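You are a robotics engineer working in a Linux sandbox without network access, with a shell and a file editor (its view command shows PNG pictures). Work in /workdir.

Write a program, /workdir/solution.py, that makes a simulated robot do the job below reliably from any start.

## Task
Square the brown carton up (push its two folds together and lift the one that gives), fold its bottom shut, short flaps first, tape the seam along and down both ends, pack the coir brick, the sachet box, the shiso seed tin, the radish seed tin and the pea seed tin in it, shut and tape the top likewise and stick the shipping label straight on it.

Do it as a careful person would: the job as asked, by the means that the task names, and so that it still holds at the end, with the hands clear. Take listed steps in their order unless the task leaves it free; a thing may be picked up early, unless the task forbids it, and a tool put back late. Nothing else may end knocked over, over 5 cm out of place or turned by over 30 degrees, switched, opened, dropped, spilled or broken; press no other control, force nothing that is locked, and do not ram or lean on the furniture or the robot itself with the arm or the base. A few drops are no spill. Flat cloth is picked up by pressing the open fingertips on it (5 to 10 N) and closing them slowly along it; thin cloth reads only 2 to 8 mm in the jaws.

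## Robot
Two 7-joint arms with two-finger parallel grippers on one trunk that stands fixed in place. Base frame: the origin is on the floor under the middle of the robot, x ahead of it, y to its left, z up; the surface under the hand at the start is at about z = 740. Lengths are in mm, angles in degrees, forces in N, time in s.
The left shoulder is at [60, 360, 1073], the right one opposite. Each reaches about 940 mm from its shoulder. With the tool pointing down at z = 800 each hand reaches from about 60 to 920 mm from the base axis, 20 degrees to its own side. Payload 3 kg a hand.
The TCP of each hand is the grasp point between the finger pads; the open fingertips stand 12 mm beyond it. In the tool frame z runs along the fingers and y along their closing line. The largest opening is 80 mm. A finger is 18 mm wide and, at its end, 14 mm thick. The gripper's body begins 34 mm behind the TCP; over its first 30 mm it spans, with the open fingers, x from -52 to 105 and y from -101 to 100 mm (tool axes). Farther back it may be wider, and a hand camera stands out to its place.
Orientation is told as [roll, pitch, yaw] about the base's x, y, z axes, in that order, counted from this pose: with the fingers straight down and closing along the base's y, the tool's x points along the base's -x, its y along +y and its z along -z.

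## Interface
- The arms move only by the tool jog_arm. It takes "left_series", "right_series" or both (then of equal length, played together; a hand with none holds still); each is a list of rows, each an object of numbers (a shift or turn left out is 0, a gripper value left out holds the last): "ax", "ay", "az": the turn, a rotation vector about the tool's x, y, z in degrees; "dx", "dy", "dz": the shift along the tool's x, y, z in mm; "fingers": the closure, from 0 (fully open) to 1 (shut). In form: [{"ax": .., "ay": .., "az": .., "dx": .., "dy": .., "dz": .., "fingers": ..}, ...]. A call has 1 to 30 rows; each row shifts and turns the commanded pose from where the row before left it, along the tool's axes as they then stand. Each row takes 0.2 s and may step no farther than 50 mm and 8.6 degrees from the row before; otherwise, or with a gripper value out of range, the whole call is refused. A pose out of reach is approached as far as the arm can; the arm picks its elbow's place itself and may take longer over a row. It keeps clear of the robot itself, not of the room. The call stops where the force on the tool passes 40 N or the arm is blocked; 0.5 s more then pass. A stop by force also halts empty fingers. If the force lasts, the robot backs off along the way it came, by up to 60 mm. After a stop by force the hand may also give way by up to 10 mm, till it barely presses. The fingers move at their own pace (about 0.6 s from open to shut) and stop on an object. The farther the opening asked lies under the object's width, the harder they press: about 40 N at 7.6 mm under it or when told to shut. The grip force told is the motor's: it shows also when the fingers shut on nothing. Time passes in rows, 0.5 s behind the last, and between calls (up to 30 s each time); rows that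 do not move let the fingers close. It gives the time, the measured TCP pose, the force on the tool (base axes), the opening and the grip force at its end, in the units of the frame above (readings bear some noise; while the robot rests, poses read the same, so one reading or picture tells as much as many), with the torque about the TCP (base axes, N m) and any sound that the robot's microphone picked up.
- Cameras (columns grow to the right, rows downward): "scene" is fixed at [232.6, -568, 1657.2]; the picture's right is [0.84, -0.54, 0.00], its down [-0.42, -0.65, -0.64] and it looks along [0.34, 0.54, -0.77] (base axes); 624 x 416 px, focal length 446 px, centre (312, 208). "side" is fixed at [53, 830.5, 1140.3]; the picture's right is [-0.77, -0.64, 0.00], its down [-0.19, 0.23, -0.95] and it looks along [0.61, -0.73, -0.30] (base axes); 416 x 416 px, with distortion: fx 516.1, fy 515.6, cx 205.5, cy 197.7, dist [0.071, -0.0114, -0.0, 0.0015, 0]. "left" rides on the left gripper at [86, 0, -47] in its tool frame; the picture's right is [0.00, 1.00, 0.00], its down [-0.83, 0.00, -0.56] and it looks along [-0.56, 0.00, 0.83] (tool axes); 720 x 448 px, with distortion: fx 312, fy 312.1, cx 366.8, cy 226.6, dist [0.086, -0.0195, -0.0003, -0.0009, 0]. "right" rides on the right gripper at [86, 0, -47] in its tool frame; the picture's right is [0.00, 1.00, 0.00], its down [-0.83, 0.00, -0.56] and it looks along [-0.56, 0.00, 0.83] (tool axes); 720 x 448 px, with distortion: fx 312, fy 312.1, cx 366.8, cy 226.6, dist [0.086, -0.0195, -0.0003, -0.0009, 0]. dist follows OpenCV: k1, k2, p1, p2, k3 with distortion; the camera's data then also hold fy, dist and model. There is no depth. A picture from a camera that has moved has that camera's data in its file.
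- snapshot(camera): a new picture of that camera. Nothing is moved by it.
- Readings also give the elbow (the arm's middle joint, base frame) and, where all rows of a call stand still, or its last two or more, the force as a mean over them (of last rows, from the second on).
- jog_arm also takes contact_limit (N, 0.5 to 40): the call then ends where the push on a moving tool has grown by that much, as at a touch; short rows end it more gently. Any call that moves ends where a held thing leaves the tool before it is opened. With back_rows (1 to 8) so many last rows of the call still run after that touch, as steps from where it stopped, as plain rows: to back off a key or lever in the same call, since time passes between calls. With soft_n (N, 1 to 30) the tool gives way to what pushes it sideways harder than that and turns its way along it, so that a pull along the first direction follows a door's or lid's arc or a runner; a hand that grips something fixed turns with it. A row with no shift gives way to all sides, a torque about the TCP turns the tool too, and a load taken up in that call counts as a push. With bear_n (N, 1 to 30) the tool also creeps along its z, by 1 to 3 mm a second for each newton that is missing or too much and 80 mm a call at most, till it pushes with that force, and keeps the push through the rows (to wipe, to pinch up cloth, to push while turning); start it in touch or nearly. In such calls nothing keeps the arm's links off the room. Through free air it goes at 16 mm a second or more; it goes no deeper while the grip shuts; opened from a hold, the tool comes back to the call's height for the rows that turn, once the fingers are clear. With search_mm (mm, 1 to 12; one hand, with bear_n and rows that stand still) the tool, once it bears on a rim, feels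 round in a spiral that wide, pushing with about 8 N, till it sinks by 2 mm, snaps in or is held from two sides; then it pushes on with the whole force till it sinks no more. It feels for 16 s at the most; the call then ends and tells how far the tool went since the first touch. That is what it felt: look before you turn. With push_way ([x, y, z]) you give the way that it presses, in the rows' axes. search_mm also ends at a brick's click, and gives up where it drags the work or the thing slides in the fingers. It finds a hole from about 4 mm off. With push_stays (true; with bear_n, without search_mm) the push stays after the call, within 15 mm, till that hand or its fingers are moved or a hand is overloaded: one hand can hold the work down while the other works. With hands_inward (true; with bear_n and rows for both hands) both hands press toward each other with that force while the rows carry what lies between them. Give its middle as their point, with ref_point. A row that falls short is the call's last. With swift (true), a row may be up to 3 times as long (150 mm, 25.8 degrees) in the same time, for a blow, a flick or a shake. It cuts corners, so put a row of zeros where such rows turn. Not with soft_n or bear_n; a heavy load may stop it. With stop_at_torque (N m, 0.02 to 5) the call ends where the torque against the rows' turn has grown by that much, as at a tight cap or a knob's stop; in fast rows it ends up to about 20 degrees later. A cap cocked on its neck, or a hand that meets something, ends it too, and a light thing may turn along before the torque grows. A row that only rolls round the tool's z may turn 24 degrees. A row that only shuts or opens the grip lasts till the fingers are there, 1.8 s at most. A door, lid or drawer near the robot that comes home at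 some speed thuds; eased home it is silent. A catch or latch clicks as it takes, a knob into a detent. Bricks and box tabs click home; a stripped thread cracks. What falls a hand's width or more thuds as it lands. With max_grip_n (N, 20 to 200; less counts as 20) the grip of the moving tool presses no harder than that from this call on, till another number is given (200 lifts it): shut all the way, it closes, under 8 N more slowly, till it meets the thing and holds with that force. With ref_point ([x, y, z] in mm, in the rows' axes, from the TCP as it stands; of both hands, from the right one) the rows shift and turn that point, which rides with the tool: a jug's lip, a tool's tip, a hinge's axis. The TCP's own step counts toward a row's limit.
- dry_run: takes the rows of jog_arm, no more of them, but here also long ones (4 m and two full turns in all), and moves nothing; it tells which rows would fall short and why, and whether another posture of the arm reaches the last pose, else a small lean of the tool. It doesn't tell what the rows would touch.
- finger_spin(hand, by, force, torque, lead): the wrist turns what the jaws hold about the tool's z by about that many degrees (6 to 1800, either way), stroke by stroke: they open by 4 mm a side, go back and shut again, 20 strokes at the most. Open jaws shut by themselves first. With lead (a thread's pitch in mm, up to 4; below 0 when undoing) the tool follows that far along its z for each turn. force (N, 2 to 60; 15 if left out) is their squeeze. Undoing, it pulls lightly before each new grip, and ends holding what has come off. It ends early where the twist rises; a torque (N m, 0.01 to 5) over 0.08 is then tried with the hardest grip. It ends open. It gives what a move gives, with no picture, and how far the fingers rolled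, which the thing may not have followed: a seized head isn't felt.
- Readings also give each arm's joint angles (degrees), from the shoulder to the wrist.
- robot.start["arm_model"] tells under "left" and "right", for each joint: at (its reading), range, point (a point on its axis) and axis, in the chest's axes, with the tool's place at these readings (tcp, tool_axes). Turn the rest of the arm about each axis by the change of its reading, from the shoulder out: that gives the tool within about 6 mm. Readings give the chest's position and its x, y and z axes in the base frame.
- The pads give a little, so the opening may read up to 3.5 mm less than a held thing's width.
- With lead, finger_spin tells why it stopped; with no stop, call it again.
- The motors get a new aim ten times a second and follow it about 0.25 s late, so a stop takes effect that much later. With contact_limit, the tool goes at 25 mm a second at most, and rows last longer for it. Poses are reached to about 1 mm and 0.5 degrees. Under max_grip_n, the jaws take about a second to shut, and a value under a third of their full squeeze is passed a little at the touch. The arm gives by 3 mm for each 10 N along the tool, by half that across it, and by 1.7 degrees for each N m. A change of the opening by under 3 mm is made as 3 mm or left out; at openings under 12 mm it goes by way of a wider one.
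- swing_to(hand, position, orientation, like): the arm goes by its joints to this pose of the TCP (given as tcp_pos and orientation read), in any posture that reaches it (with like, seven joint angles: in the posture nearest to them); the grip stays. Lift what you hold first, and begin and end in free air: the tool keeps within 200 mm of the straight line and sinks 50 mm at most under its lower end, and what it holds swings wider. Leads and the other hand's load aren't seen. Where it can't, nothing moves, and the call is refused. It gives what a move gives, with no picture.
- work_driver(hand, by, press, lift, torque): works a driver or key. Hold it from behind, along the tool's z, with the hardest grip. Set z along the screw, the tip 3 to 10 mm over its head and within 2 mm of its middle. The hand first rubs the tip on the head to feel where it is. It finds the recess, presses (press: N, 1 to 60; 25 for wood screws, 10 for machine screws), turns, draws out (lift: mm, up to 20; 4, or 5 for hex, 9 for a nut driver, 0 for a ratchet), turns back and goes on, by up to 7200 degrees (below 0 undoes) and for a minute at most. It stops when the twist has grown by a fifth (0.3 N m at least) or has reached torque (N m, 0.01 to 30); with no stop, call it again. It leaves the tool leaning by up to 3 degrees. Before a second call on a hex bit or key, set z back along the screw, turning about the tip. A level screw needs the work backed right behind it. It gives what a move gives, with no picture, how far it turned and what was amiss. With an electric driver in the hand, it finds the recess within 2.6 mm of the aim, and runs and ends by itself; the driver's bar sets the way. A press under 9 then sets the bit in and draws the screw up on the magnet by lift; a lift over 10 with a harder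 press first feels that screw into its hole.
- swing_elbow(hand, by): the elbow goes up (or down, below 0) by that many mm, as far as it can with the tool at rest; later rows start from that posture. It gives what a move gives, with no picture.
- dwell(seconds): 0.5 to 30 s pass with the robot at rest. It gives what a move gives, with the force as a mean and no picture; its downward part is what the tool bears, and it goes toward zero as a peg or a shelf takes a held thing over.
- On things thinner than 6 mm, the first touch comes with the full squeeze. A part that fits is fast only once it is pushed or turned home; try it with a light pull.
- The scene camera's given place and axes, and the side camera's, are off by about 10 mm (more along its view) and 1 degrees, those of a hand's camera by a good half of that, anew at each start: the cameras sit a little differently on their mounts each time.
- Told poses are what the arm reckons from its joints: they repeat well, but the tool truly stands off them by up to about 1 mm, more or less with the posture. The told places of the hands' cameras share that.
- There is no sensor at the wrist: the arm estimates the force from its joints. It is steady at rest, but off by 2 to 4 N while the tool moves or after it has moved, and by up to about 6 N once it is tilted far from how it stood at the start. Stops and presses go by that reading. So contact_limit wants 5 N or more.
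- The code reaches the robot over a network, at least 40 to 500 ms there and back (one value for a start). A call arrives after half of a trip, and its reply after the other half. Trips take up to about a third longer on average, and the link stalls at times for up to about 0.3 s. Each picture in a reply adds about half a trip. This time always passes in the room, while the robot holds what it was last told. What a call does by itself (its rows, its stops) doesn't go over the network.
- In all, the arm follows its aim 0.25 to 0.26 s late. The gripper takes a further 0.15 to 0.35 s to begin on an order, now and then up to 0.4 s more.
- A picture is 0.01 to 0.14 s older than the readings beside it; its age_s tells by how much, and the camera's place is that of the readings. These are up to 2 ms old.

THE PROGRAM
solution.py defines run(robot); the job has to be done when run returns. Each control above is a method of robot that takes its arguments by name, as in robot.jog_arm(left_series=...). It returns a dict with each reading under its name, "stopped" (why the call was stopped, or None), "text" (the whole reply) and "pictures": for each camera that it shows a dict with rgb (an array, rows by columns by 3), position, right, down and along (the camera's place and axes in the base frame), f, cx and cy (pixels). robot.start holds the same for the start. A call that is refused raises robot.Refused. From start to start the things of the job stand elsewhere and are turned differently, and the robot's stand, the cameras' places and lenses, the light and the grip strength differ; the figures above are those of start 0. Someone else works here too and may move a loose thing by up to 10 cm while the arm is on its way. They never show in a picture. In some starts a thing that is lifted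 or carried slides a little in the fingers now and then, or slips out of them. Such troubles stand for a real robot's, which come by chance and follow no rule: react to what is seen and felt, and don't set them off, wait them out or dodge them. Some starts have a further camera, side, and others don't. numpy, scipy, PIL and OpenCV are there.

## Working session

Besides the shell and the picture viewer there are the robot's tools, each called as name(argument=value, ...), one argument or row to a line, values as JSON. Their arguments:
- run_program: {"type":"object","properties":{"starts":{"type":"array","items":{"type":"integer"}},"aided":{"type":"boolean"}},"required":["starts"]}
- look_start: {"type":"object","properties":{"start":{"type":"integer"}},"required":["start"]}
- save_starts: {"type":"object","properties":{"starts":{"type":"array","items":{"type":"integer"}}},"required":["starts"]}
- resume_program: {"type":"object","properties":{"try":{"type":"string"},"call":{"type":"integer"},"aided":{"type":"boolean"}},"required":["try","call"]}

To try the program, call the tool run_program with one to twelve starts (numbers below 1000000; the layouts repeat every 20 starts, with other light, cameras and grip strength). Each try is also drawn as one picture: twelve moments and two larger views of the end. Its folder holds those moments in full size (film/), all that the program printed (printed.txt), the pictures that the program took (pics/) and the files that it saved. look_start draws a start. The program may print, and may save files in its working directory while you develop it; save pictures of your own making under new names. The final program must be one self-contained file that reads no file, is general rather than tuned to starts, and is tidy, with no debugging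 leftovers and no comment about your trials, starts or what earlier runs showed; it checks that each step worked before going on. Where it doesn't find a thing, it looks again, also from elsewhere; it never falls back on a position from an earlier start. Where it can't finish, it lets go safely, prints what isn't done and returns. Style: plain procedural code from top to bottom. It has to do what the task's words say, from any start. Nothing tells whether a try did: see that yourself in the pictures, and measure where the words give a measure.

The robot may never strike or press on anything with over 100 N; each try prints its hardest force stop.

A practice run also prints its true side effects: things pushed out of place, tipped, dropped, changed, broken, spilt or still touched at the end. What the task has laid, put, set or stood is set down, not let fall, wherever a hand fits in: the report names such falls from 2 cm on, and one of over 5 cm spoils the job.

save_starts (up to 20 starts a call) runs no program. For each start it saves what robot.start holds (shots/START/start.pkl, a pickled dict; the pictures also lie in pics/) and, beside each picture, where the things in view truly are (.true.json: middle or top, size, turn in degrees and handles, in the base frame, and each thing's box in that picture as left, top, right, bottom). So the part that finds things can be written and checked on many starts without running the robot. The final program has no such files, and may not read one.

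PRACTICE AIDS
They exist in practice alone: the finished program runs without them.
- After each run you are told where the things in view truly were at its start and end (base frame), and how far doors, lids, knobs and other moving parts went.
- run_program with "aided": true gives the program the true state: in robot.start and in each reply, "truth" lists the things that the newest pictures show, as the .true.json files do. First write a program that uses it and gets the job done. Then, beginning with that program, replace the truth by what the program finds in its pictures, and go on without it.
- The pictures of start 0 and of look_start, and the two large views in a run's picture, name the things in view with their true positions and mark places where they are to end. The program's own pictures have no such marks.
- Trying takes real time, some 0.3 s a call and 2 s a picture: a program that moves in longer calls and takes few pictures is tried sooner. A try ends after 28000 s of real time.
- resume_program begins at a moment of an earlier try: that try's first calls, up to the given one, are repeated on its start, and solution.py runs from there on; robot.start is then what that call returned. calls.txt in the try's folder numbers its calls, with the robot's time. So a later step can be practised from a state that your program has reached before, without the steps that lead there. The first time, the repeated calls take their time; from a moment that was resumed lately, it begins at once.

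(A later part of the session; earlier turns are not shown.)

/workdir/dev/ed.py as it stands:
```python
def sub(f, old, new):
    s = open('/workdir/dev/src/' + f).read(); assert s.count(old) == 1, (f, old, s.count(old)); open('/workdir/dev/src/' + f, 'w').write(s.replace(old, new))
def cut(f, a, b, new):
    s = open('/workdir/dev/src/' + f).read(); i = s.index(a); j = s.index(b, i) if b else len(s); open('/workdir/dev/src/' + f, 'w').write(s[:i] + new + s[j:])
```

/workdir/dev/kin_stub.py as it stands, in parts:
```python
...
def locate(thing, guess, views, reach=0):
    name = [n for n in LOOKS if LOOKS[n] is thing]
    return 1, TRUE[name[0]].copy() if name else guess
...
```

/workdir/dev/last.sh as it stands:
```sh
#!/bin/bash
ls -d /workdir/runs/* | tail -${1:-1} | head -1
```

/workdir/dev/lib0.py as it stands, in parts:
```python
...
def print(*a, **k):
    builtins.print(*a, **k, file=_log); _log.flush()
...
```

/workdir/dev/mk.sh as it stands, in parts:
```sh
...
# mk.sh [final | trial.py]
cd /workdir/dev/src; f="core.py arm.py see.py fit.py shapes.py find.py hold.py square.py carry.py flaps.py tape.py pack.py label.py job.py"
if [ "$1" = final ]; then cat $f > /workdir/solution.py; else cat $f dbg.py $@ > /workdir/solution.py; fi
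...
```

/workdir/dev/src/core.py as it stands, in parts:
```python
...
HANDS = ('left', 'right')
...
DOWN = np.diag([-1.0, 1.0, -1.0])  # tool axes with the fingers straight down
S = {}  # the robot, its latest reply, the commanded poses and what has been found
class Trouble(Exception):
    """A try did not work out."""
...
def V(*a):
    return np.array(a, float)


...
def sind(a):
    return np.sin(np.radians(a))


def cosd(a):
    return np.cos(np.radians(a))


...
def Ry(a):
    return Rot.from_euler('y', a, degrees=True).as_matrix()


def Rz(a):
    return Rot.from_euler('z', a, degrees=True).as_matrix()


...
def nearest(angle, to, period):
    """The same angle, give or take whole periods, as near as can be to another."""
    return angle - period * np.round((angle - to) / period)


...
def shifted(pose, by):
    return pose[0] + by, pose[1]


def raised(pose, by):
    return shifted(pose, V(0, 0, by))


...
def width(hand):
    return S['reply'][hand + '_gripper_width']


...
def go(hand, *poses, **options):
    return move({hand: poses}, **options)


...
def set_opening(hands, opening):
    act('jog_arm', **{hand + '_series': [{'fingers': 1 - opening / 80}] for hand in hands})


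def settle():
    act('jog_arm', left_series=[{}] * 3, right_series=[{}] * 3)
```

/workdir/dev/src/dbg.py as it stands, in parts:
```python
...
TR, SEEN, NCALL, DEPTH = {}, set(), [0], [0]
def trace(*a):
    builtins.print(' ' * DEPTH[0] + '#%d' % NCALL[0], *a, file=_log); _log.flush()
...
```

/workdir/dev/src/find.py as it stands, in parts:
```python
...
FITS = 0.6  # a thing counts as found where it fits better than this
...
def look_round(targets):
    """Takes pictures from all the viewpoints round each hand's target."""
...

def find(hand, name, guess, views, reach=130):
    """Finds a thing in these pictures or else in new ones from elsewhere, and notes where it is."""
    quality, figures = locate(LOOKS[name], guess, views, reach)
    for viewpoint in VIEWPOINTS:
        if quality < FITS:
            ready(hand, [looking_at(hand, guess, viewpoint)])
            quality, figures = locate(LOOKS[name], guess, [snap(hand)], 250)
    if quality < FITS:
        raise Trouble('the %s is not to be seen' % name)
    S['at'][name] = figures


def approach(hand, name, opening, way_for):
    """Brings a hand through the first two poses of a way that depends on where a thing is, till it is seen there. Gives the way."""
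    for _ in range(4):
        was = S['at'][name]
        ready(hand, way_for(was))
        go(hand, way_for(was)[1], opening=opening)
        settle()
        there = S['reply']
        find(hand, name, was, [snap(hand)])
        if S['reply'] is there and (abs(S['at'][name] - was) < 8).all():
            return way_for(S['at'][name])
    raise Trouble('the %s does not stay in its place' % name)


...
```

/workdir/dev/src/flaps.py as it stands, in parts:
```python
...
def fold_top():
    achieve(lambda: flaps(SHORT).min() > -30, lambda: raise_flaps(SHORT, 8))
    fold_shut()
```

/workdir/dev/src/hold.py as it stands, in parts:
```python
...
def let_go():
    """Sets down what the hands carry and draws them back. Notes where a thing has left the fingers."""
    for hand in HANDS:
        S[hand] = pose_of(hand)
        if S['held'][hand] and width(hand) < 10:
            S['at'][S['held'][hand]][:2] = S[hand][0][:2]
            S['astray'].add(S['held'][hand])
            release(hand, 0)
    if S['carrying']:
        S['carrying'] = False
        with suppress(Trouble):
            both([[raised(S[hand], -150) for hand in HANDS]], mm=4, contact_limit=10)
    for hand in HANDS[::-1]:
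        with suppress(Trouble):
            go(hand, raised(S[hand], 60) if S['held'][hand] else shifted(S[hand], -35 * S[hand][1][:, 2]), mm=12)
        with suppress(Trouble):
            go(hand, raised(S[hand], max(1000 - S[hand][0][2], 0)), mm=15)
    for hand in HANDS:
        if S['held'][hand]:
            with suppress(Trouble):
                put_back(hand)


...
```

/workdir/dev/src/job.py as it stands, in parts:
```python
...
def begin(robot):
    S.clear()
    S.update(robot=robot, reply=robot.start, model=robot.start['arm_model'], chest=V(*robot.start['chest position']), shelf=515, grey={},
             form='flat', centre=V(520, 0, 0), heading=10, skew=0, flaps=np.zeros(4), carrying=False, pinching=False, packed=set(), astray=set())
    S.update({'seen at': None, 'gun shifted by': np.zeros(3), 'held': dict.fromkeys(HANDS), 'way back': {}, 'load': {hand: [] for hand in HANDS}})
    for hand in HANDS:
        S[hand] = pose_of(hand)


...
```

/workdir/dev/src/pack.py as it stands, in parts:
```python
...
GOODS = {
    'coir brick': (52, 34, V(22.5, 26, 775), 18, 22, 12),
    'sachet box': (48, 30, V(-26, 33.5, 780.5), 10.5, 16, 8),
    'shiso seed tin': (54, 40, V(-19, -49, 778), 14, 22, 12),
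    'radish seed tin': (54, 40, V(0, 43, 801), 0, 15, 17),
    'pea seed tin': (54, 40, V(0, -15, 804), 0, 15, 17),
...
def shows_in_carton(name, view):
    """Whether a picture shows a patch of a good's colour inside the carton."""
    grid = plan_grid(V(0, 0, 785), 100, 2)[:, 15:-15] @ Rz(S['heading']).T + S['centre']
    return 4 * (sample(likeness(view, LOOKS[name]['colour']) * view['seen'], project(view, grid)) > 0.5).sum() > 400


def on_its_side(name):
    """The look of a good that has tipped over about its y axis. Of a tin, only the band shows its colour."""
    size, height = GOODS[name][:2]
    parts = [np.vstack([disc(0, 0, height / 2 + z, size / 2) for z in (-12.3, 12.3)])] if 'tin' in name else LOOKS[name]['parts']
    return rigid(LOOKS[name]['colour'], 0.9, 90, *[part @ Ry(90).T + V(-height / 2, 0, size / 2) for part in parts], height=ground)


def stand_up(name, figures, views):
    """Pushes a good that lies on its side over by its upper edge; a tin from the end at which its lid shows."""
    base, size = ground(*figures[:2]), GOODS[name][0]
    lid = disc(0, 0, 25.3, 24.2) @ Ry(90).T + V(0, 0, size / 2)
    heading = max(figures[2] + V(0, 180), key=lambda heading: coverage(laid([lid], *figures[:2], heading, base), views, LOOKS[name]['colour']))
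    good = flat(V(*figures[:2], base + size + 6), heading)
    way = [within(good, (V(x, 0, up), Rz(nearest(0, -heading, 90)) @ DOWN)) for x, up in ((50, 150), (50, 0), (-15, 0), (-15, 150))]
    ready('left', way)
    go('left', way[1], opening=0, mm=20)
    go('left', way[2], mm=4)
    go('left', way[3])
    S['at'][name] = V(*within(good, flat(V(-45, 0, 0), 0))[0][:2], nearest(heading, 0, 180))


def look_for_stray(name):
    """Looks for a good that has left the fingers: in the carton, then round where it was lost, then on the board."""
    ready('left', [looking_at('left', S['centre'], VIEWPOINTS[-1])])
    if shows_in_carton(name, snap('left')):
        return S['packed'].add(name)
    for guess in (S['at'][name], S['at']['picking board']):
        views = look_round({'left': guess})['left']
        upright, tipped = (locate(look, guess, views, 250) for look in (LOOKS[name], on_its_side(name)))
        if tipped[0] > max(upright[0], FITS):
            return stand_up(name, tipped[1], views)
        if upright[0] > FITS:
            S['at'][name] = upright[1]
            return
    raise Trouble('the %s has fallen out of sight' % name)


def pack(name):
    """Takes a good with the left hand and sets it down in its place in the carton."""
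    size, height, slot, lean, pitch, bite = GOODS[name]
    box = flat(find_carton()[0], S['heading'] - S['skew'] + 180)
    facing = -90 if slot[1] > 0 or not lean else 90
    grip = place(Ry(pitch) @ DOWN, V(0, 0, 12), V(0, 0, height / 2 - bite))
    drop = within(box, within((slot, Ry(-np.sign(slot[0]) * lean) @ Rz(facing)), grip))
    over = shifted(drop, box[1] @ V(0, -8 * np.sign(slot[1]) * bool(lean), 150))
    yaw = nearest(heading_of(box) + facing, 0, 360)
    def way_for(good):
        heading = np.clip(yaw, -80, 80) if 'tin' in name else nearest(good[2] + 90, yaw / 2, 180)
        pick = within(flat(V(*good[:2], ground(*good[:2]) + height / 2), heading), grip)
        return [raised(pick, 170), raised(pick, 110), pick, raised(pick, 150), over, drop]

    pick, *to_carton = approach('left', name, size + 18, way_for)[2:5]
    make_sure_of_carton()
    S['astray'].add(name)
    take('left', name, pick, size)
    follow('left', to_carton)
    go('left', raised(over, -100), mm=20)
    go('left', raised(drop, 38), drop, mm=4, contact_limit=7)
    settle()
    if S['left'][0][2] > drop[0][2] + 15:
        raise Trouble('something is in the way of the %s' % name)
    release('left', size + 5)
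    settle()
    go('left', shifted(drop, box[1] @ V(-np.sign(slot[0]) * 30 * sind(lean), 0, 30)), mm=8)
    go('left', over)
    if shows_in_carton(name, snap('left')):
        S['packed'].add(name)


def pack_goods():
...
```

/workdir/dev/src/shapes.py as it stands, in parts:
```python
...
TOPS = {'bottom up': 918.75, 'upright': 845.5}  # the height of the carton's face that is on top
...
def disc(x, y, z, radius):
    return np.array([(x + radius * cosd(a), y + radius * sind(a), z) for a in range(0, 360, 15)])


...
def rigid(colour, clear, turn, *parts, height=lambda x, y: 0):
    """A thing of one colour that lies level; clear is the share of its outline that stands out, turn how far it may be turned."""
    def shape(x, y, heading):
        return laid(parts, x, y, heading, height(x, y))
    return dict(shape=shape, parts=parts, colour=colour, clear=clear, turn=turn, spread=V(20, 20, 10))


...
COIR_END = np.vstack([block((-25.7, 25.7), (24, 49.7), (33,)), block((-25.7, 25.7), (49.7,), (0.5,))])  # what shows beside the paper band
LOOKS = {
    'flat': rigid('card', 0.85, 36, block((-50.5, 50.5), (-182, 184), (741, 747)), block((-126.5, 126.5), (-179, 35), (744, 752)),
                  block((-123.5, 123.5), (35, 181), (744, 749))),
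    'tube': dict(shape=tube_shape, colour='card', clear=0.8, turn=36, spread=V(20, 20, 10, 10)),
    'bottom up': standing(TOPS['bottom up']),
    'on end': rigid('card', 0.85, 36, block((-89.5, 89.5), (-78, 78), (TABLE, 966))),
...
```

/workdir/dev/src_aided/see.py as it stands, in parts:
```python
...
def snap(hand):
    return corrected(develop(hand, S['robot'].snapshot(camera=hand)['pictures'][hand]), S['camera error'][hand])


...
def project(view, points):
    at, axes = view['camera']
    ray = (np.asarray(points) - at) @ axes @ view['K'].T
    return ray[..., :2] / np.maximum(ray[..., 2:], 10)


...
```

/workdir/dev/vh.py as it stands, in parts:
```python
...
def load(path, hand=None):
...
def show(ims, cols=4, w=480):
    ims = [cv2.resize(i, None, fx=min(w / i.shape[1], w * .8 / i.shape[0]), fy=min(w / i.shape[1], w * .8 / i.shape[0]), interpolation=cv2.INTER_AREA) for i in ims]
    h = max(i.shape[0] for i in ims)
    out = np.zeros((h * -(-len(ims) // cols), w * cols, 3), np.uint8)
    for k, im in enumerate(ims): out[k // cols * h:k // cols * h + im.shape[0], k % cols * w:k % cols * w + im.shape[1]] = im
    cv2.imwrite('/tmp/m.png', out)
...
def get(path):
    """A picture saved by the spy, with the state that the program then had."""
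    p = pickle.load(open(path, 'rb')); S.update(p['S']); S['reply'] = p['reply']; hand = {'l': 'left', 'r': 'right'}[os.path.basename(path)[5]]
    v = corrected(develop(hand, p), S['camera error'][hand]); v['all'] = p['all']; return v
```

resume_program(
  try="095_start30",
  call=516,
  aided=true,
)

```text
start 30: the program ran to its end; ended at 1069 s after 156 calls; force stops 0; side effects: kit shiso was dropped, not set down; shiso seed tin was let fall 6 cm into its place; picture: runs/105_start30/film.png
truly, at the start (base frame, mm): brown carton middle [648.0, 204.0, 742.0], turned -78.0 degrees; coir brick middle [548.0, 431.0, 763.0], turned 103.0 degrees; brown carton inside top [604.0, 195.0, 818.0], turned -78.0 degrees; sachet box middle [686.0, 456.0, 761.0], turned 96.0 degrees; shiso seed tin middle [691.0, 553.0, 766.0], turned 92.0 degrees; radish seed tin middle [600.0, 536.0, 766.0], turned 102.0 degrees; pea seed tin middle [510.0, 520.0, 766.0], turned 112.0 degrees; shipping label middle [700.0, -362.0, 815.0], turned -85.0 degrees; brown carton back bottom flap middle [592.0, 39.0, 751.0], turned to 0.0 degrees (shut 90.0, open 0.0); brown carton right bottom flap middle [603.0, 6.0, 744.0], turned to -0.0 degrees (shut 90.0, open 0.0); brown carton front bottom flap middle [561.0, 186.0, 742.0], turned to 0.0 degrees (shut 90.0, open 0.0); brown carton back wall middle [679.0, 58.0, 751.0], turned to 178.0 degrees (shut 90.0, open 0.0); brown carton left bottom flap middle [557.0, 221.0, 748.0], turned to 0.0 degrees (shut 90.0, open 0.0); red tape gun middle [620.0, -154.0, 769.0], turned 10.0 degrees; brown carton left wall middle [640.0, 239.0, 748.0], turned to 2.0 degrees (shut 90.0, open 0.0); brown carton back top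 flap middle [766.0, 76.0, 751.0], turned to 0.0 degrees (shut 90.0, open 0.0)
truly, at the end (base frame, mm): brown carton middle [539.0, 69.0, 792.0], turned 129.0 degrees; coir brick middle [564.0, 121.0, 763.0], turned 129.0 degrees; brown carton inside top [598.0, 118.0, 748.0], turned 129.0 degrees; sachet box middle [593.0, 74.0, 762.0], turned 129.0 degrees; shiso seed tin middle [593.0, 485.0, 766.0], turned -71.0 degrees; radish seed tin middle [601.0, 539.0, 766.0], turned 102.0 degrees; pea seed tin middle [510.0, 520.0, 766.0], turned 112.0 degrees; shipping label middle [700.0, -362.0, 815.0], turned -85.0 degrees; picking board middle [609.0, 489.0, 743.0], turned 100.0 degrees; brown carton back top flap middle [684.0, 189.0, 859.0], turned to -65.6 degrees (shut 90.0, open 0.0); brown carton right top flap middle [504.0, 232.0, 851.0], turned to -71.8 degrees (shut 90.0, open 0.0); tapered collar middle [804.0, -38.0, 1438.0], turned -90.0 degrees; post cap middle [799.0, 15.0, 1436.0], turned -90.0 degrees; shiso pot middle [849.0, -115.0, 1460.0], turned -90.0 degrees; brown carton right wall middle [527.0, 204.0, 792.0], turned to 89.7 degrees (shut 90.0, open 0.0); brown carton back wall middle [657.0, 167.0, 792.0], turned to 90.3 degrees (shut 90.0, open 0.0)
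truly, parts that move: brown carton back bottom flap turns from 90 (shut) to 0 (open) degrees: 0 at the start, 0 to 90 on the way, 90 at the end; brown carton right bottom flap turns from 90 (shut) to 0 (open) degrees: -0 at the start, -0 to 89.8 on the way, 89.8 at the end; brown carton front bottom flap turns from 90 (shut) to 0 (open) degrees: 0 at the start, 0 to 0 on the way, 0 at the end; brown carton back wall turns from 90 (shut) to 0 (open) degrees: 178 at the start, 90.3 to 178 on the way, 90.3 at the end; brown carton left bottom flap turns from 90 (shut) to 0 (open) degrees: 0 at the start, 0 to 0 on the way, 0 at the end; brown carton left wall turns from 90 (shut) to 0 (open) degrees: 2 at the start, 2 to 89.7 on the way, 89.7 at the end; brown carton back top flap turns from 90 (shut) to 0 (open) degrees: 0 at the start, -65.6 to 0 on the way, -65.6 at the end; brown carton left top flap turns from 90 (shut) to 0 (open) degrees: -71.7 at the start, -71.7 to -71.7 on the way, -71.7 at the end
```

```bash
cd /workdir; cut -c1-240 $(dev/last.sh)/log.txt
```

```text
#6 {'name': 'shiso seed tin', 'centre': [593.0, 485.0, 766.0], 'size': [54.0, 54.0, 40.0], 'yaw': -71.0, 'tilt': 180, 'foot_top_z': [746.0, 786.0]}
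#6 let_go t=862
#11 look_for_stray shiso seed tin t=868
 #14 in carton False [('coir', [25.0, 26.0, 763.0], 5), ('sach', [-29.0, 34.0, 762.0], 7)]
 #40 TROUBLE the shiso seed tin has fallen out of sight [('look_for_stray', 1315)] L [645.5 450.  968.7] [-0.9  1.3  2.1] R [ 581.9 -124.3 1107.6] [0.  1.1 0.2]
#41 let_go t=911
#45 look_for_stray shiso seed tin t=919
 #49 in carton False [('coir', [25.0, 26.0, 763.0], 5), ('sach', [-29.0, 34.0, 762.0], 7)]
 #77 TROUBLE the shiso seed tin has fallen out of sight [('look_for_stray', 1315)] L [645.5 450.  968.7] [-1.1  0.7  2.2] R [ 582.  -135.6 1139.9] [-0.5  2.7  0.3]
#78 let_go t=962
#82 look_for_stray shiso seed tin t=969
 #86 in carton False [('coir', [25.0, 26.0, 763.0], 5), ('sach', [-29.0, 34.0, 762.0], 7)]
 #114 TROUBLE the shiso seed tin has fallen out of sight [('look_for_stray', 1315)] L [645.5 450.  968.7] [-1.5  2.3  0.6] R [ 581.6 -148.  1173.1] [ 0.   2.4 -1.1]
#115 let_go t=1011
#119 look_for_stray shiso seed tin t=1019
 #123 in carton False [('coir', [25.0, 26.0, 763.0], 5), ('sach', [-29.0, 34.0, 762.0], 7)]
 #126 MOVED tapered collar [804.0, -38.0, 1438.0] -90.0 -> [864.0, -38.0, 1438.0] -90.0 0
 #127 MOVED tapered collar [864.0, -38.0, 1438.0] -90.0 -> [804.0, -38.0, 1438.0] -90.0 0
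 #127 MOVED tapered collar [804.0, -38.0, 1438.0] -90.0 -> [864.0, -38.0, 1438.0] -90.0 0
 #128 MOVED tapered collar [864.0, -38.0, 1438.0] -90.0 -> [804.0, -38.0, 1438.0] -90.0 0
 #140 MOVED tapered collar [804.0, -38.0, 1438.0] -90.0 -> [864.0, -38.0, 1438.0] -90.0 0
 #141 MOVED tapered collar [864.0, -38.0, 1438.0] -90.0 -> [804.0, -38.0, 1438.0] -90.0 0
 #151 TROUBLE the shiso seed tin has fallen out of sight [('look_for_stray', 1315)] L [645.5 450.  968.7] [1.3 3.5 2.4] R [ 581.4 -159.6 1206.4] [ 0.9  2.4 -0.4]
#152 let_go t=1061
#156 CRASH   File "solution.py", line 1608, in trial
    pack_goods()
    ~~~~~~~~~~^^
  File "solution.py", line 1359, in pack_goods
    achieve(lambda: name in S['packed'], lambda: get_in(name))
    ~~~~~~~^^^^^^^^^^^^^^^^^^^^^^^^^^^^^^^^^^^^^^^^^^^^^^^^^^^
  File "solution.py", line 836, in achieve
    raise Failure(trouble)
<run_path>.Failure: the shiso seed tin has fallen out of sight

#156 END t=1068 cpu 29
```

```bash
cd /workdir; ls runs/105_start30/*.pkl | head -14; python3 - <<'EOF'
import sys; sys.path.insert(0, '/workdir/dev')
from vh import *
fs = sorted(glob.glob('/workdir/runs/105_start30/p*look_round.pkl'))[5:10]
vs = [get(f) for f in fs]
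ims = []
for v in vs:
    c = project(v, V(593, 485, 766)).astype(int)
    ims.append(np.clip(v['rgb'], 0, 255).astype(np.uint8)[max(c[1]-90,0):c[1]+90, max(c[0]-110,0):c[0]+110, ::-1])
show(ims, 3, 440)
EOF
```

```text
runs/105_start30/p0014l_look_for_stray.pkl
runs/105_start30/p0019l_look_round.pkl
runs/105_start30/p0021l_look_round.pkl
runs/105_start30/p0023l_look_round.pkl
runs/105_start30/p0025l_look_round.pkl
runs/105_start30/p0027l_look_round.pkl
runs/105_start30/p0032l_look_round.pkl
runs/105_start30/p0034l_look_round.pkl
runs/105_start30/p0036l_look_round.pkl
runs/105_start30/p0038l_look_round.pkl
runs/105_start30/p0040l_look_round.pkl
runs/105_start30/p0041s_get_in.pkl
runs/105_start30/p0049l_look_for_stray.pkl
runs/105_start30/p0054l_look_round.pkl
```

View /tmp/m.png

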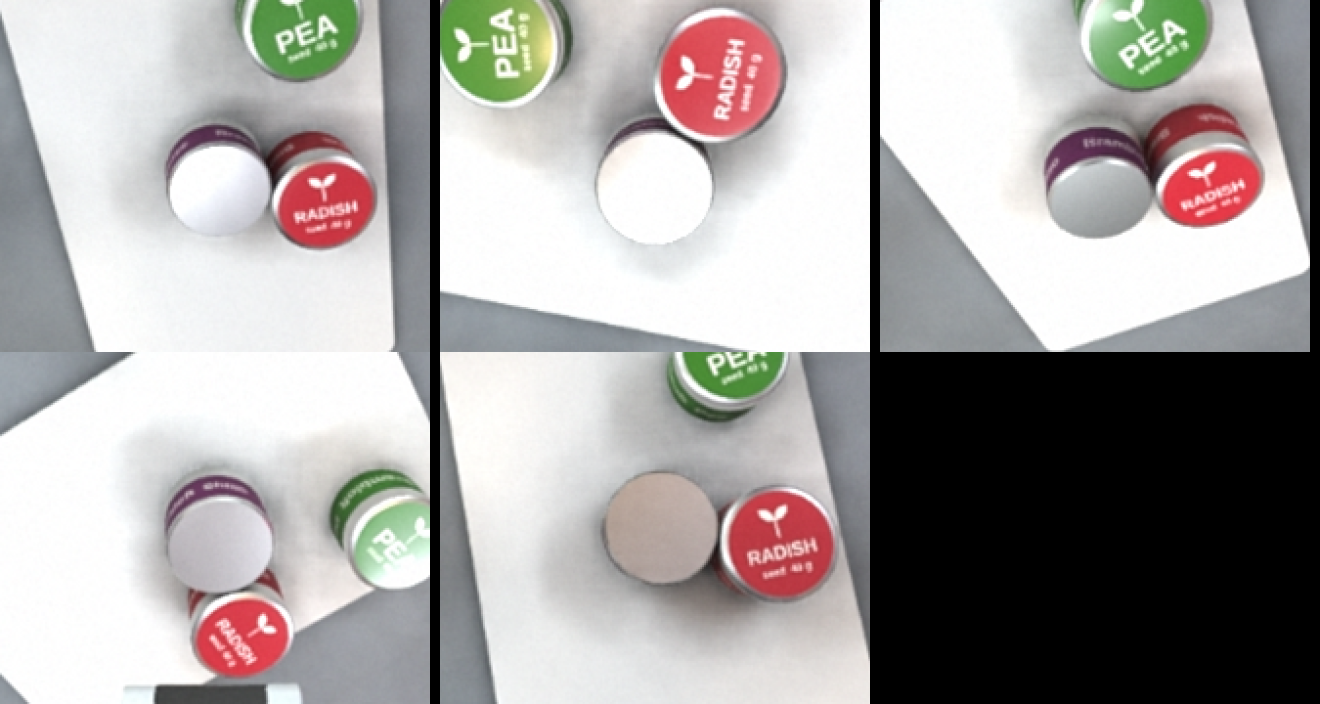

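```bash
cd /workdir; python3 - <<'EOF'
import sys; sys.path.insert(0, '/workdir/dev')
from vh import *
fs = sorted(glob.glob('/workdir/runs/105_start30/p*look_round.pkl'))
for part in fs[:5], fs[5:10]:
    vs = [get(f) for f in part]
    for name in 'shiso seed tin', 'radish seed tin':
        inv = rigid(LOOKS[name]['colour'], 1, 0, np.vstack([disc(0, 0, z, 26.5) for z in (13, 37.5)]), height=ground)
        for tag, look in ('up', LOOKS[name]), ('inv', inv), ('side', on_its_side(name)):
            t = time.time(); q, f = locate(look, V(600, 455, 0), vs, 250); print(name, tag, '%.2f' % q, f, '%.1fs' % (time.time() - t))
        for v in vs: print('   single', *['%s' % np.round(x, 2) for x in locate(inv, V(593 + 4, 485 - 3, 0), [v], 30)]) if 'shiso' in name else 0
EOF
```

```text
shiso seed tin up 0.12 [580.6 481.    0.5] 0.4s
shiso seed tin inv 0.30 [592.2 484.5  -0.6] 0.3s
shiso seed tin side 0.15 [586.9 482.4  20.9] 3.0s
   single 0.39 [592.4 484.1  -0. ]
   single 0.17 [592.4 484.9  -0.6]
   single 0.48 [591.7 484.8   0.6]
   single 0.43 [593.  484.1  -0.3]
   single 0.0 [597. 482.   0.]
radish seed tin up 1.08 [600.8 538.4   0.4] 0.3s
radish seed tin inv 0.57 [601.4 538.3   0.2] 0.4s
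radish seed tin side 0.45 [605.2 541.9  57.4] 3.1s
shiso seed tin up 0.12 [590.6 470.7  -0.4] 0.3s
shiso seed tin inv 0.29 [592.2 484.4   0.6] 0.4s
shiso seed tin side 0.14 [586.7 486.  -27.6] 2.9s
   single 0.39 [592.3 484.2   0.2]
   single 0.15 [592.5 485.   -0.1]
   single 0.48 [592.  484.6   1. ]
   single 0.44 [592.9 484.1  -0.3]
   single 0.0 [597. 482.   0.]
radish seed tin up 1.08 [600.8 538.3  -0.3] 0.3s
radish seed tin inv 0.59 [601.6 538.3   1.5] 0.3s
radish seed tin side 0.45 [605.2 541.8  56.6] 3.0s
```

```bash
cd /workdir/dev; python3 - <<'EOF'
from ed import *
s = open('src/find.py').read()
i, j = s.index('def find(hand'), s.index('def approach')
s = s[:i] + s[i:j].replace("LOOKS[name]", "look").replace("    quality, figures = locate(look, guess, views, reach)", "    look = S['upturned'].get(name, LOOKS[name])\n    quality, figures = locate(look, guess, views, reach)") + s[j:]
open('src/find.py', 'w').write(s)
sub('job.py', "astray=set())", "astray=set(), upturned={})")
sub('shapes.py', "LOOKS = {\n", "TIN_BAND = np.vstack([disc(0, 0, z, 26.7) for z in (-12.3, 12.3)])  # the coloured part of a tin's side\nLOOKS = {\n")
cut('pack.py', "def on_its_side", "def stand_up", '''def on_its_side(name):
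    """The look of a good that has tipped over about its y axis."""
    size, height = GOODS[name][:2]
    parts = [TIN_BAND] if 'tin' in name else [part - V(0, 0, height / 2) for part in LOOKS[name]['parts']]
    return rigid(LOOKS[name]['colour'], 0.9, 90, *[part @ Ry(90).T + V(0, 0, size / 2) for part in parts], height=ground)


''')
cut('pack.py', "    for guess in (S['at'][name], S['at']['picking board']):", "def pack(name)", '''    upside_down = rigid(LOOKS[name]['colour'], 0.33, 0, TIN_BAND + V(0, 0, 25.3), height=ground)
    S['upturned'].pop(name, None)
    for guess in (S['at'][name], S['at']['picking board']):
        views = look_round({'left': guess})['left']
        upright, tipped, upturned = (locate(look, guess, views, 250) for look in (LOOKS[name], on_its_side(name), upside_down))
        if tipped[0] > max(upright[0], FITS):
            return stand_up(name, tipped[1], views)
        if upright[0] > FITS:
            S['at'][name] = upright[1]
            return
        if upturned[0] > FITS and 'tin' in name:
            S['at'][name], S['upturned'][name] = upturned[1], upside_down
            return
    raise Trouble('the %s has fallen out of sight' % name)


def tin_heading(name, at, wanted):
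    """The heading nearest to the wanted one at which the fingers pass between a tin and the others."""
    def finger_room(heading):
        fingers = at[:2] + np.outer((43, -43), (-sind(heading), cosd(heading)))
        others = [S['at'][other][:2] for other in GOODS if other != name and other not in S['packed']]
        return min([np.linalg.norm(fingers - other, axis=1).min() for other in others] + [44])

    return max(range(-80, 81, 5), key=lambda heading: finger_room(heading) - 0.01 * abs(heading - wanted))


''')
sub('pack.py', "np.clip(yaw, -80, 80) if 'tin' in name", "tin_heading(name, good, yaw) if 'tin' in name")
sub('pack.py', "    if shows_in_carton(name, snap('left')):\n        S['packed'].add(name)", "    if name in S['upturned'] or shows_in_carton(name, snap('left')):\n        S['packed'].add(name)")
sub('pack.py', """    if S['left'][0][2] > drop[0][2] + 15:
""", """    if S['left'][0][2] > drop[0][2] + 15 or abs(width('left') - size) > 5:
""")
sub('pack.py', "'something is in the way of the %s' % name", "'the %s did not reach its place' % name")
sub('hold.py', """    for hand in HANDS[::-1]:
        with suppress(Trouble):
            go(hand, raised(S[hand], 60) if S['held'][hand] else shifted(S[hand], -35 * S[hand][1][:, 2]), mm=12)
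""", """    for hand in [hand for hand in HANDS[::-1] if S[hand][0][2] < 1050 or S['held'][hand]]:
        with suppress(Trouble):
            go(hand, raised(S[hand], 40) if S['held'][hand] else shifted(S[hand], -35 * S[hand][1][:, 2]), mm=12)
""")
EOF
cat > src/t1.py <<'EOF'
def trial():
    S.update(pickle.load(open('/workdir/runs/095_start30/cal2.pkl', 'rb')))
    L = pickle.load(open('/workdir/dev/layouts.pkl', 'rb'))[10]
    S['at'] = {n: V(*L[n]['centre'][:2], nearest(L[n]['yaw'], 0, 180)) for n in [*GOODS, 'picking board']}
    S['at']['tape gun'] = V(620, -154, 10); S['at']['label'] = V(700, -362, 5)
    S.update(shelf=745, spot=V(600, 118, 0), centre=V(600, 118, 0), heading=-50, form='upright', top=TOPS['upright'], flaps=V(-66, -66, -72, -72))
    S['packed'] = {'coir brick', 'sachet box'}; S['held']['left'] = 'shiso seed tin'
    settle()
    go('left', raised(S['left'], 40), (V(600, 430, 960), Rz(-80) @ Ry(22) @ DOWN), (V(600, 440, 900), Rz(-80) @ Ry(-50) @ DOWN), (V(600, 455, 850), Rz(-80) @ Ry(-55) @ DOWN))
    set_opening(['left'], 70); settle(); go('left', raised(S['left'], 150), opening=0); settle()
    trace(TR['shiso seed tin'])
    let_go()
    real = follow
    def once(hand, way):
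        name = S['held'][hand]
        if name == 'radish seed tin' and name not in DONE:
            DONE.add(name)
            R = Rz(10) @ Ry(15) @ DOWN
            go(hand, raised(S[hand], 100), (V(650, 470, 880), R), (V(650, 470, 830), Rz(10) @ Ry(-32) @ DOWN), (V(650, 470, 800), Rz(10) @ Ry(-42) @ DOWN), mm=15)
            set_opening([hand], 70); settle(); go(hand, raised(S[hand], 120), opening=0); settle(); trace(TR[name])
            raise Trouble('staged')
        real(hand, way)
    globals()['follow'] = once
    pack_goods()
    fold_top()
DONE = set()
EOF
./mk.sh t1.py
```

```text
ok
```

resume_program(
  try="095_start30",
  call=516,
  aided=true,
)

```text
start 30: the program ran to its end; ended at 997 s after 104 calls; force stops 0; side effects: none; picture: runs/106_start30/film.png
truly, at the start (base frame, mm): brown carton middle [648.0, 204.0, 742.0], turned -78.0 degrees; coir brick middle [548.0, 431.0, 763.0], turned 103.0 degrees; brown carton inside top [604.0, 195.0, 818.0], turned -78.0 degrees; sachet box middle [686.0, 456.0, 761.0], turned 96.0 degrees; shiso seed tin middle [691.0, 553.0, 766.0], turned 92.0 degrees; radish seed tin middle [600.0, 536.0, 766.0], turned 102.0 degrees; pea seed tin middle [510.0, 520.0, 766.0], turned 112.0 degrees; shipping label middle [700.0, -362.0, 815.0], turned -85.0 degrees; brown carton back bottom flap middle [592.0, 39.0, 751.0], turned to 0.0 degrees (shut 90.0, open 0.0); brown carton right bottom flap middle [603.0, 6.0, 744.0], turned to -0.0 degrees (shut 90.0, open 0.0); brown carton front bottom flap middle [561.0, 186.0, 742.0], turned to 0.0 degrees (shut 90.0, open 0.0); brown carton back wall middle [679.0, 58.0, 751.0], turned to 178.0 degrees (shut 90.0, open 0.0);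 brown carton left bottom flap middle [557.0, 221.0, 748.0], turned to 0.0 degrees (shut 90.0, open 0.0); red tape gun middle [620.0, -154.0, 769.0], turned 10.0 degrees; brown carton left wall middle [640.0, 239.0, 748.0], turned to 2.0 degrees (shut 90.0, open 0.0); brown carton back top flap middle [766.0, 76.0, 751.0], turned to 0.0 degrees (shut 90.0, open 0.0)
truly, at the end (base frame, mm): brown carton middle [540.0, 69.0, 792.0], turned 130.0 degrees; coir brick middle [564.0, 121.0, 763.0], turned 129.0 degrees; brown carton inside top [599.0, 118.0, 748.0], turned 130.0 degrees; sachet box middle [594.0, 74.0, 762.0], turned 130.0 degrees; shiso seed tin middle [650.0, 132.0, 766.0], turned 30.0 degrees; radish seed tin middle [645.0, 471.0, 773.0], turned 98.0 degrees; pea seed tin middle [510.0, 520.0, 766.0], turned 112.0 degrees; shipping label middle [700.0, -362.0, 815.0], turned -85.0 degrees; picking board middle [609.0, 489.0, 743.0], turned 100.0 degrees; brown carton left top flap middle [693.0, 4.0, 851.0], turned to -71.7 degrees (shut 90.0, open 0.0); brown carton front top flap middle [513.0, 47.0, 858.0], turned to -67.2 degrees (shut 90.0, open 0.0); brown carton right top flap middle [504.0, 232.0, 851.0], turned to -71.8 degrees (shut 90.0, open 0.0); brown carton back top flap middle [684.0, 190.0, 859.0], turned to -65.6 degrees (shut 90.0, open 0.0); red tape gun middle [618.0, -150.0, 769.0], turned 10.0 degrees; brown carton right wall middle [527.0, 205.0, 792.0], turned to 89.7 degrees (shut 90.0, open 0.0); brown carton left wall middle [670.0, 32.0, 792.0], turned to 89.7 degrees (shut 90.0, open 0.0)
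truly, parts that move: brown carton back bottom flap turns from 90 (shut) to 0 (open) degrees: 0 at the start, 0 to 90 on the way, 90 at the end; brown carton right bottom flap turns from 90 (shut) to 0 (open) degrees: -0 at the start, -0 to 89.8 on the way, 89.8 at the end; brown carton front bottom flap turns from 90 (shut) to 0 (open) degrees: 0 at the start, 0 to 0 on the way, 0 at the end; brown carton back wall turns from 90 (shut) to 0 (open) degrees: 178 at the start, 90.3 to 178 on the way, 90.3 at the end; brown carton left bottom flap turns from 90 (shut) to 0 (open) degrees: 0 at the start, 0 to 89.8 on the way, 89.8 at the end; brown carton left wall turns from 90 (shut) to 0 (open) degrees: 2 at the start, 2 to 89.7 on the way, 89.7 at the end; brown carton back top flap turns from 90 (shut) to 0 (open) degrees: 0 at the start, -65.6 to 0 on the way, -65.6 at the end; brown carton left top flap turns from 90 (shut) to 0 (open) degrees: -71.7 at the start, -71.7 to -71.7 on the way, -71.7 at the end
```

```bash
cd /workdir; cut -c1-240 $(dev/last.sh)/log.txt
```

```text
#6 {'name': 'shiso seed tin', 'centre': [691.0, 553.0, 766.0], 'size': [54.0, 54.0, 40.0], 'yaw': 92.0, 'tilt': 0, 'foot_top_z': [746.0, 786.0]}
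#6 let_go t=857
#9 look_for_stray shiso seed tin t=860
 #12 in carton False [('coir', [25.0, 26.0, 763.0], 5), ('sach', [-29.0, 34.0, 762.0], 7)]
#25 pack shiso seed tin t=883
 #32 carton upright [599.  118.  -50.4   0.1 -63.2 -67.  -71.6 -70.2] true [539.0, 69.0, 792.0] 129.0/90 baT=-66 frT=-67 leT=-72 riT=-72
 #37 found shiso seed tin q 0.96 [690.6 552.6 -88.4] err [-0.4 -0.4  0. ]
 #54 in carton True [('coir', [25.0, 25.0, 763.0], 5), ('sach', [-31.0, 32.0, 762.0], 7), ('shis', [-22.0, -48.0, 766.0], 6)]
#54 pack radish seed tin t=927
 #61 carton upright [599.3 118.4 -50.3   0.  -63.1 -67.  -71.6 -70. ] true [540.0, 69.0, 792.0] 130.0/90 baT=-66 frT=-67 leT=-72 riT=-72
 #66 found radish seed tin q 1.11 [600.9 536.5 -78. ] err [0.9 0.5 0. ]
 #78 {'name': 'radish seed tin', 'centre': [645.0, 471.0, 773.0], 'size': [54.0, 54.0, 40.0], 'yaw': 98.0, 'tilt': 88, 'foot_top_z': [737.0, 809.0]}
 #78 TROUBLE staged [('pack', 1354), ('once', 1633)] L [650. 470. 920.] [-0.4  1.   3.6] R [ 579. -112. 1075.] [1.1 0.7 0.2]
#79 let_go t=964
#82 look_for_stray radish seed tin t=967
 #89 in carton False [('coir', [25.0, 25.0, 763.0], 5), ('sach', [-31.0, 32.0, 762.0], 7), ('shis', [-22.0, -48.0, 766.0], 6)]
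#104 pack radish seed tin t=997
#104 CRASH     pack(name)
    ~~~~^^^^^^
  File "solution.py", line 1565, in wrapper
    trace(name, *[x for x in a if isinstance(x, (str, int, float, slice))], 't=%.0f' % S['reply']['clock']); state(); DEPTH[0] += 1
                                                                                                             ~~~~~^^
  File "solution.py", line 1553, in state
    pickle.dump(({k: v for k, v in S.items() if k not in ('robot', 'reply', 'views', 'seen at')}, TR), open('state%d.pkl' % NCALL[0], 'wb'))
    ~~~~~~~~~~~^^^^^^^^^^^^^^^^^^^^^^^^^^^^^^^^^^^^^^^^^^^^^^^^^^^^^^^^^^^^^^^^^^^^^^^^^^^^^^^^^^^^^^^^^^^^^^^^^^^^^^^^^^^^^^^^^^^^^^^^^^^^^
AttributeError: Can't get local object 'rigid.<locals>.shape'

#104 END t=997 cpu 11
```

```bash
cd /workdir/dev; wc -l src/*.py; cat mk.sh; cat src/dbg.py; cat src/t1.py; ls /workdir/runs | tail -5
```

```text
  176 src/arm.py
  125 src/carry.py
  194 src/core.py
   99 src/dbg.py
  147 src/find.py
  126 src/fit.py
   87 src/flaps.py
   73 src/hold.py
   43 src/job.py
   94 src/label.py
  115 src/pack.py
   46 src/see.py
   76 src/shapes.py
   77 src/square.py
   26 src/t1.py
  134 src/tape.py
 1638 total
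#!/bin/bash
# mk.sh [final | trial.py]
cd /workdir/dev/src; f="core.py arm.py see.py fit.py shapes.py find.py hold.py square.py carry.py flaps.py tape.py pack.py label.py job.py"
if [ "$1" = final ]; then cat $f > /workdir/solution.py; else cat $f dbg.py $@ > /workdir/solution.py; fi
python3 -m py_compile /workdir/solution.py && echo ok; python3 -m pyflakes /workdir/solution.py 2>/dev/null | head


# ---------------------------------------------------------------- dev only
import pickle, builtins, time as _time, traceback
np.set_printoptions(precision=1, suppress=True, linewidth=220)
_log = open('log.txt', 'w')
TR, SEEN, NCALL, DEPTH = {}, set(), [0], [0]
def trace(*a):
    builtins.print(' ' * DEPTH[0] + '#%d' % NCALL[0], *a, file=_log); _log.flush()
def note(r):
    for t in r.get('truth') or []:
        o = TR.get(t['name']); TR[t['name']] = t; SEEN.add(t['name'])
        if o and 'centre' in t and not t['name'].startswith('brown carton ') and np.linalg.norm(V(*t['centre']) - o['centre']) > 12:
            d = min(np.linalg.norm(S[h][0] - c) for h in HANDS for c in (t['centre'], o['centre']))
            if d > (260 if 'carton' in t['name'] or 'gun' in t['name'] else 100) or 'board' in t['name']: trace('MOVED', t['name'], o['centre'], o.get('yaw'), '->', t['centre'], t.get('yaw'), t.get('tilt'))
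class Spy:
    def __init__(self, robot):
        self.robot, self.Refused = robot, robot.Refused
        self.start = dict(robot.start); self.start.setdefault('arm_model', pickle.load(open('/workdir/shots/0/start.pkl', 'rb'))['arm_model'])
    def __getattr__(self, control):
        def call(**arguments):
            try: r = getattr(self.robot, control)(**arguments)
            except self.Refused as e:
                trace('refused', control, str(e)[:100]); raise
            NCALL[0] += 1; note(r)
            if control == 'snapshot':
                p = dict(r['pictures'][arguments['camera']]); p['truth'] = r.get('truth'); p['all'] = dict(TR)
                p['reply'] = {k: v for k, v in S['reply'].items() if k not in ('pictures', 'truth', 'text')}
                p['S'] = {k: v for k, v in S.items() if k not in ('robot', 'reply', 'views', 'seen at', 'model')}
                stack = [f.name for f in traceback.extract_stack() if f.name not in ('<listcomp>', '<dictcomp>', 'wrapper', 'call', 'snap')]
                pickle.dump(p, open('p%04d%s_%s.pkl' % (NCALL[0], arguments['camera'][0], stack[-1]), 'wb'))
            else:
                SEEN.clear()
                ex = [l[:160] for l in r['text'].split('\n') if l and not l.startswith(('left_', 'right_', 'clock', 'chest', 'left joints', 'right joints'))]
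                ex = [l for l in ex if not l.startswith('heard') or set(l[7:].split(', ')) - {'rip', 'snap'}]
                if ex: trace(ex)
            return r
        return call
def state():
    pickle.dump(({k: v for k, v in S.items() if k not in ('robot', 'reply', 'views', 'seen at')}, TR), open('state%d.pkl' % NCALL[0], 'wb'))
def restore(run, n):
    s, tr = pickle.load(open('/workdir/runs/%s/state%d.pkl' % (run, n), 'rb'))
    S.update(s); TR.update(tr); NCALL[0] = n
def true_carton():
    c = TR.get('brown carton')
    fl = ' '.join('%s%s=%.0f' % (n.split()[2][:2], n.split()[3][0].upper(), t['now']) for n, t in sorted(TR.items()) if n.endswith('flap') and abs(t['now']) > 1.5 and n in SEEN)
    return c and 'true %s %s/%s %s' % (c['centre'], c['yaw'], c['tilt'], fl)
def wrap(name, after=None, enter=False):
    f = globals()[name]
    def wrapper(*a, **k):
        if enter:
            trace(name, *[x for x in a if isinstance(x, (str, int, float, slice))], 't=%.0f' % S['reply']['clock']); state(); DEPTH[0] += 1
        n = NCALL[0]
        try: r = f(*a, **k)
        except Trouble as e:
            if not getattr(e, 'told', 0):
                e.told = 1; trace('TROUBLE', e, [(x.name, x.lineno) for x in traceback.extract_tb(e.__traceback__) if x.name != 'wrapper'][:4], 'L', S['left'][0], force('left'), 'R', S['right'][0], force('right'))
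                for cam in ('scene',): S['robot'].snapshot(camera=cam)
            raise
        finally: DEPTH[0] -= enter
        if after: after(r, n, *a, **k)
        return r
    globals()[name] = wrapper
for _n in 'survey lay_sheet_straight square_up stand_bottom_up stand_on_end stand_upright swivel splay_flaps raise_flaps fold_short_flaps drag_gun tape_half pack look_for_stray stand_up stick_label let_go'.split() + globals().get('MORE', []):
    wrap(_n, enter=True)
Q = [0]
def _q(r, n, *a, **k): Q[0] = r[0]
wrap('locate', _q)
wrap('locate_carton', lambda r, n, *a: r[0] < .75 and (r[2] == S['form'] and 0 or trace('low', r[2], '%.2f' % r[0])))
wrap('find_carton', lambda r, n, *a: n != NCALL[0] and trace('carton', S['form'], carton_guess(S['form']), true_carton()))
def _found(r, n, hand, name, *a):
    t = TR.get({'tape gun': 'red tape gun', 'label': 'shipping label'}.get(name, name)); f = S['at'][name]
    e = t and V(*(f[:2] - t['centre'][:2]), 0 if 'tin' in name else nearest(f[2] - t['yaw'] - 90 * (name == 'label'), 0, 180))
    trace('found', name, 'q %.2f' % Q[0], f, 'err', e)
wrap('find', _found)
wrap('fit_all', lambda r, n, things, *a: len(things) > 1 and trace('calibrated', r[1], '%.2f' % r[2]))
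wrap('taped_share', lambda r, n, *a: r > 0 and r < 1 and trace('taped share %.2f' % r))
wrap('feel_for', lambda r, n, *a: trace('felt', r, force('right'), 'FL', force('left')))
wrap('slide_of_label', lambda r, n, *a: trace('slide', r, 'q %.2f' % Q[0]))
wrap('is_labelled', lambda r, n: trace('labelled', r, 'q %.2f' % Q[0], TR.get('shipping label') and {k: TR['shipping label'][k] for k in ('centre', 'yaw', 'tilt')}))
def _packed(r, n, name, view):
    box = flat(S['centre'], S['heading'] - S['skew'] + 180)
    trace('in carton', r, [(m[:4], (box[1].T @ (V(*TR[m]['centre']) - box[0])).round().tolist(), TR[m]['tilt']) for m in GOODS if m in SEEN and TR[m]['centre'][1] < box[0][1] + 110])
wrap('shows_in_carton', _packed)
_postures = postures
def postures(hand, poses, others, q=None):
    r = _postures(hand, poses, others, q)
    if q is None and r[1].min(1).max() < 3: trace('tight', hand, '%.0f/%d' % (r[1].min(1).max(), r[1][r[1].min(1).argmax()].argmin()))
    return r
_run = run
def run(robot):
    spy = Spy(robot); t0 = _time.process_time()
    try:
        if 'trial' in globals():
            begin(spy); note(robot.start); trial()
        else: _run(spy)
    except Exception as e:
        trace('CRASH', ''.join(traceback.format_exc().splitlines(True)[-9:]))
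    trace('END t=%.0f cpu %.0f' % (S['reply']['clock'], _time.process_time() - t0))
def trial():
    S.update(pickle.load(open('/workdir/runs/095_start30/cal2.pkl', 'rb')))
    L = pickle.load(open('/workdir/dev/layouts.pkl', 'rb'))[10]
    S['at'] = {n: V(*L[n]['centre'][:2], nearest(L[n]['yaw'], 0, 180)) for n in [*GOODS, 'picking board']}
    S['at']['tape gun'] = V(620, -154, 10); S['at']['label'] = V(700, -362, 5)
    S.update(shelf=745, spot=V(600, 118, 0), centre=V(600, 118, 0), heading=-50, form='upright', top=TOPS['upright'], flaps=V(-66, -66, -72, -72))
    S['packed'] = {'coir brick', 'sachet box'}; S['held']['left'] = 'shiso seed tin'
    settle()
    go('left', raised(S['left'], 40), (V(600, 430, 960), Rz(-80) @ Ry(22) @ DOWN), (V(600, 440, 900), Rz(-80) @ Ry(-50) @ DOWN), (V(600, 455, 850), Rz(-80) @ Ry(-55) @ DOWN))
    set_opening(['left'], 70); settle(); go('left', raised(S['left'], 150), opening=0); settle()
    trace(TR['shiso seed tin'])
    let_go()
    real = follow
    def once(hand, way):
        name = S['held'][hand]
        if name == 'radish seed tin' and name not in DONE:
            DONE.add(name)
            R = Rz(10) @ Ry(15) @ DOWN
            go(hand, raised(S[hand], 100), (V(650, 470, 880), R), (V(650, 470, 830), Rz(10) @ Ry(-32) @ DOWN), (V(650, 470, 800), Rz(10) @ Ry(-42) @ DOWN), mm=15)
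            set_opening([hand], 70); settle(); go(hand, raised(S[hand], 120), opening=0); settle(); trace(TR[name])
            raise Trouble('staged')
        real(hand, way)
    globals()['follow'] = once
    pack_goods()
    fold_top()
DONE = set()
102_start22
103_start30
104_start30
105_start30
106_start30
```

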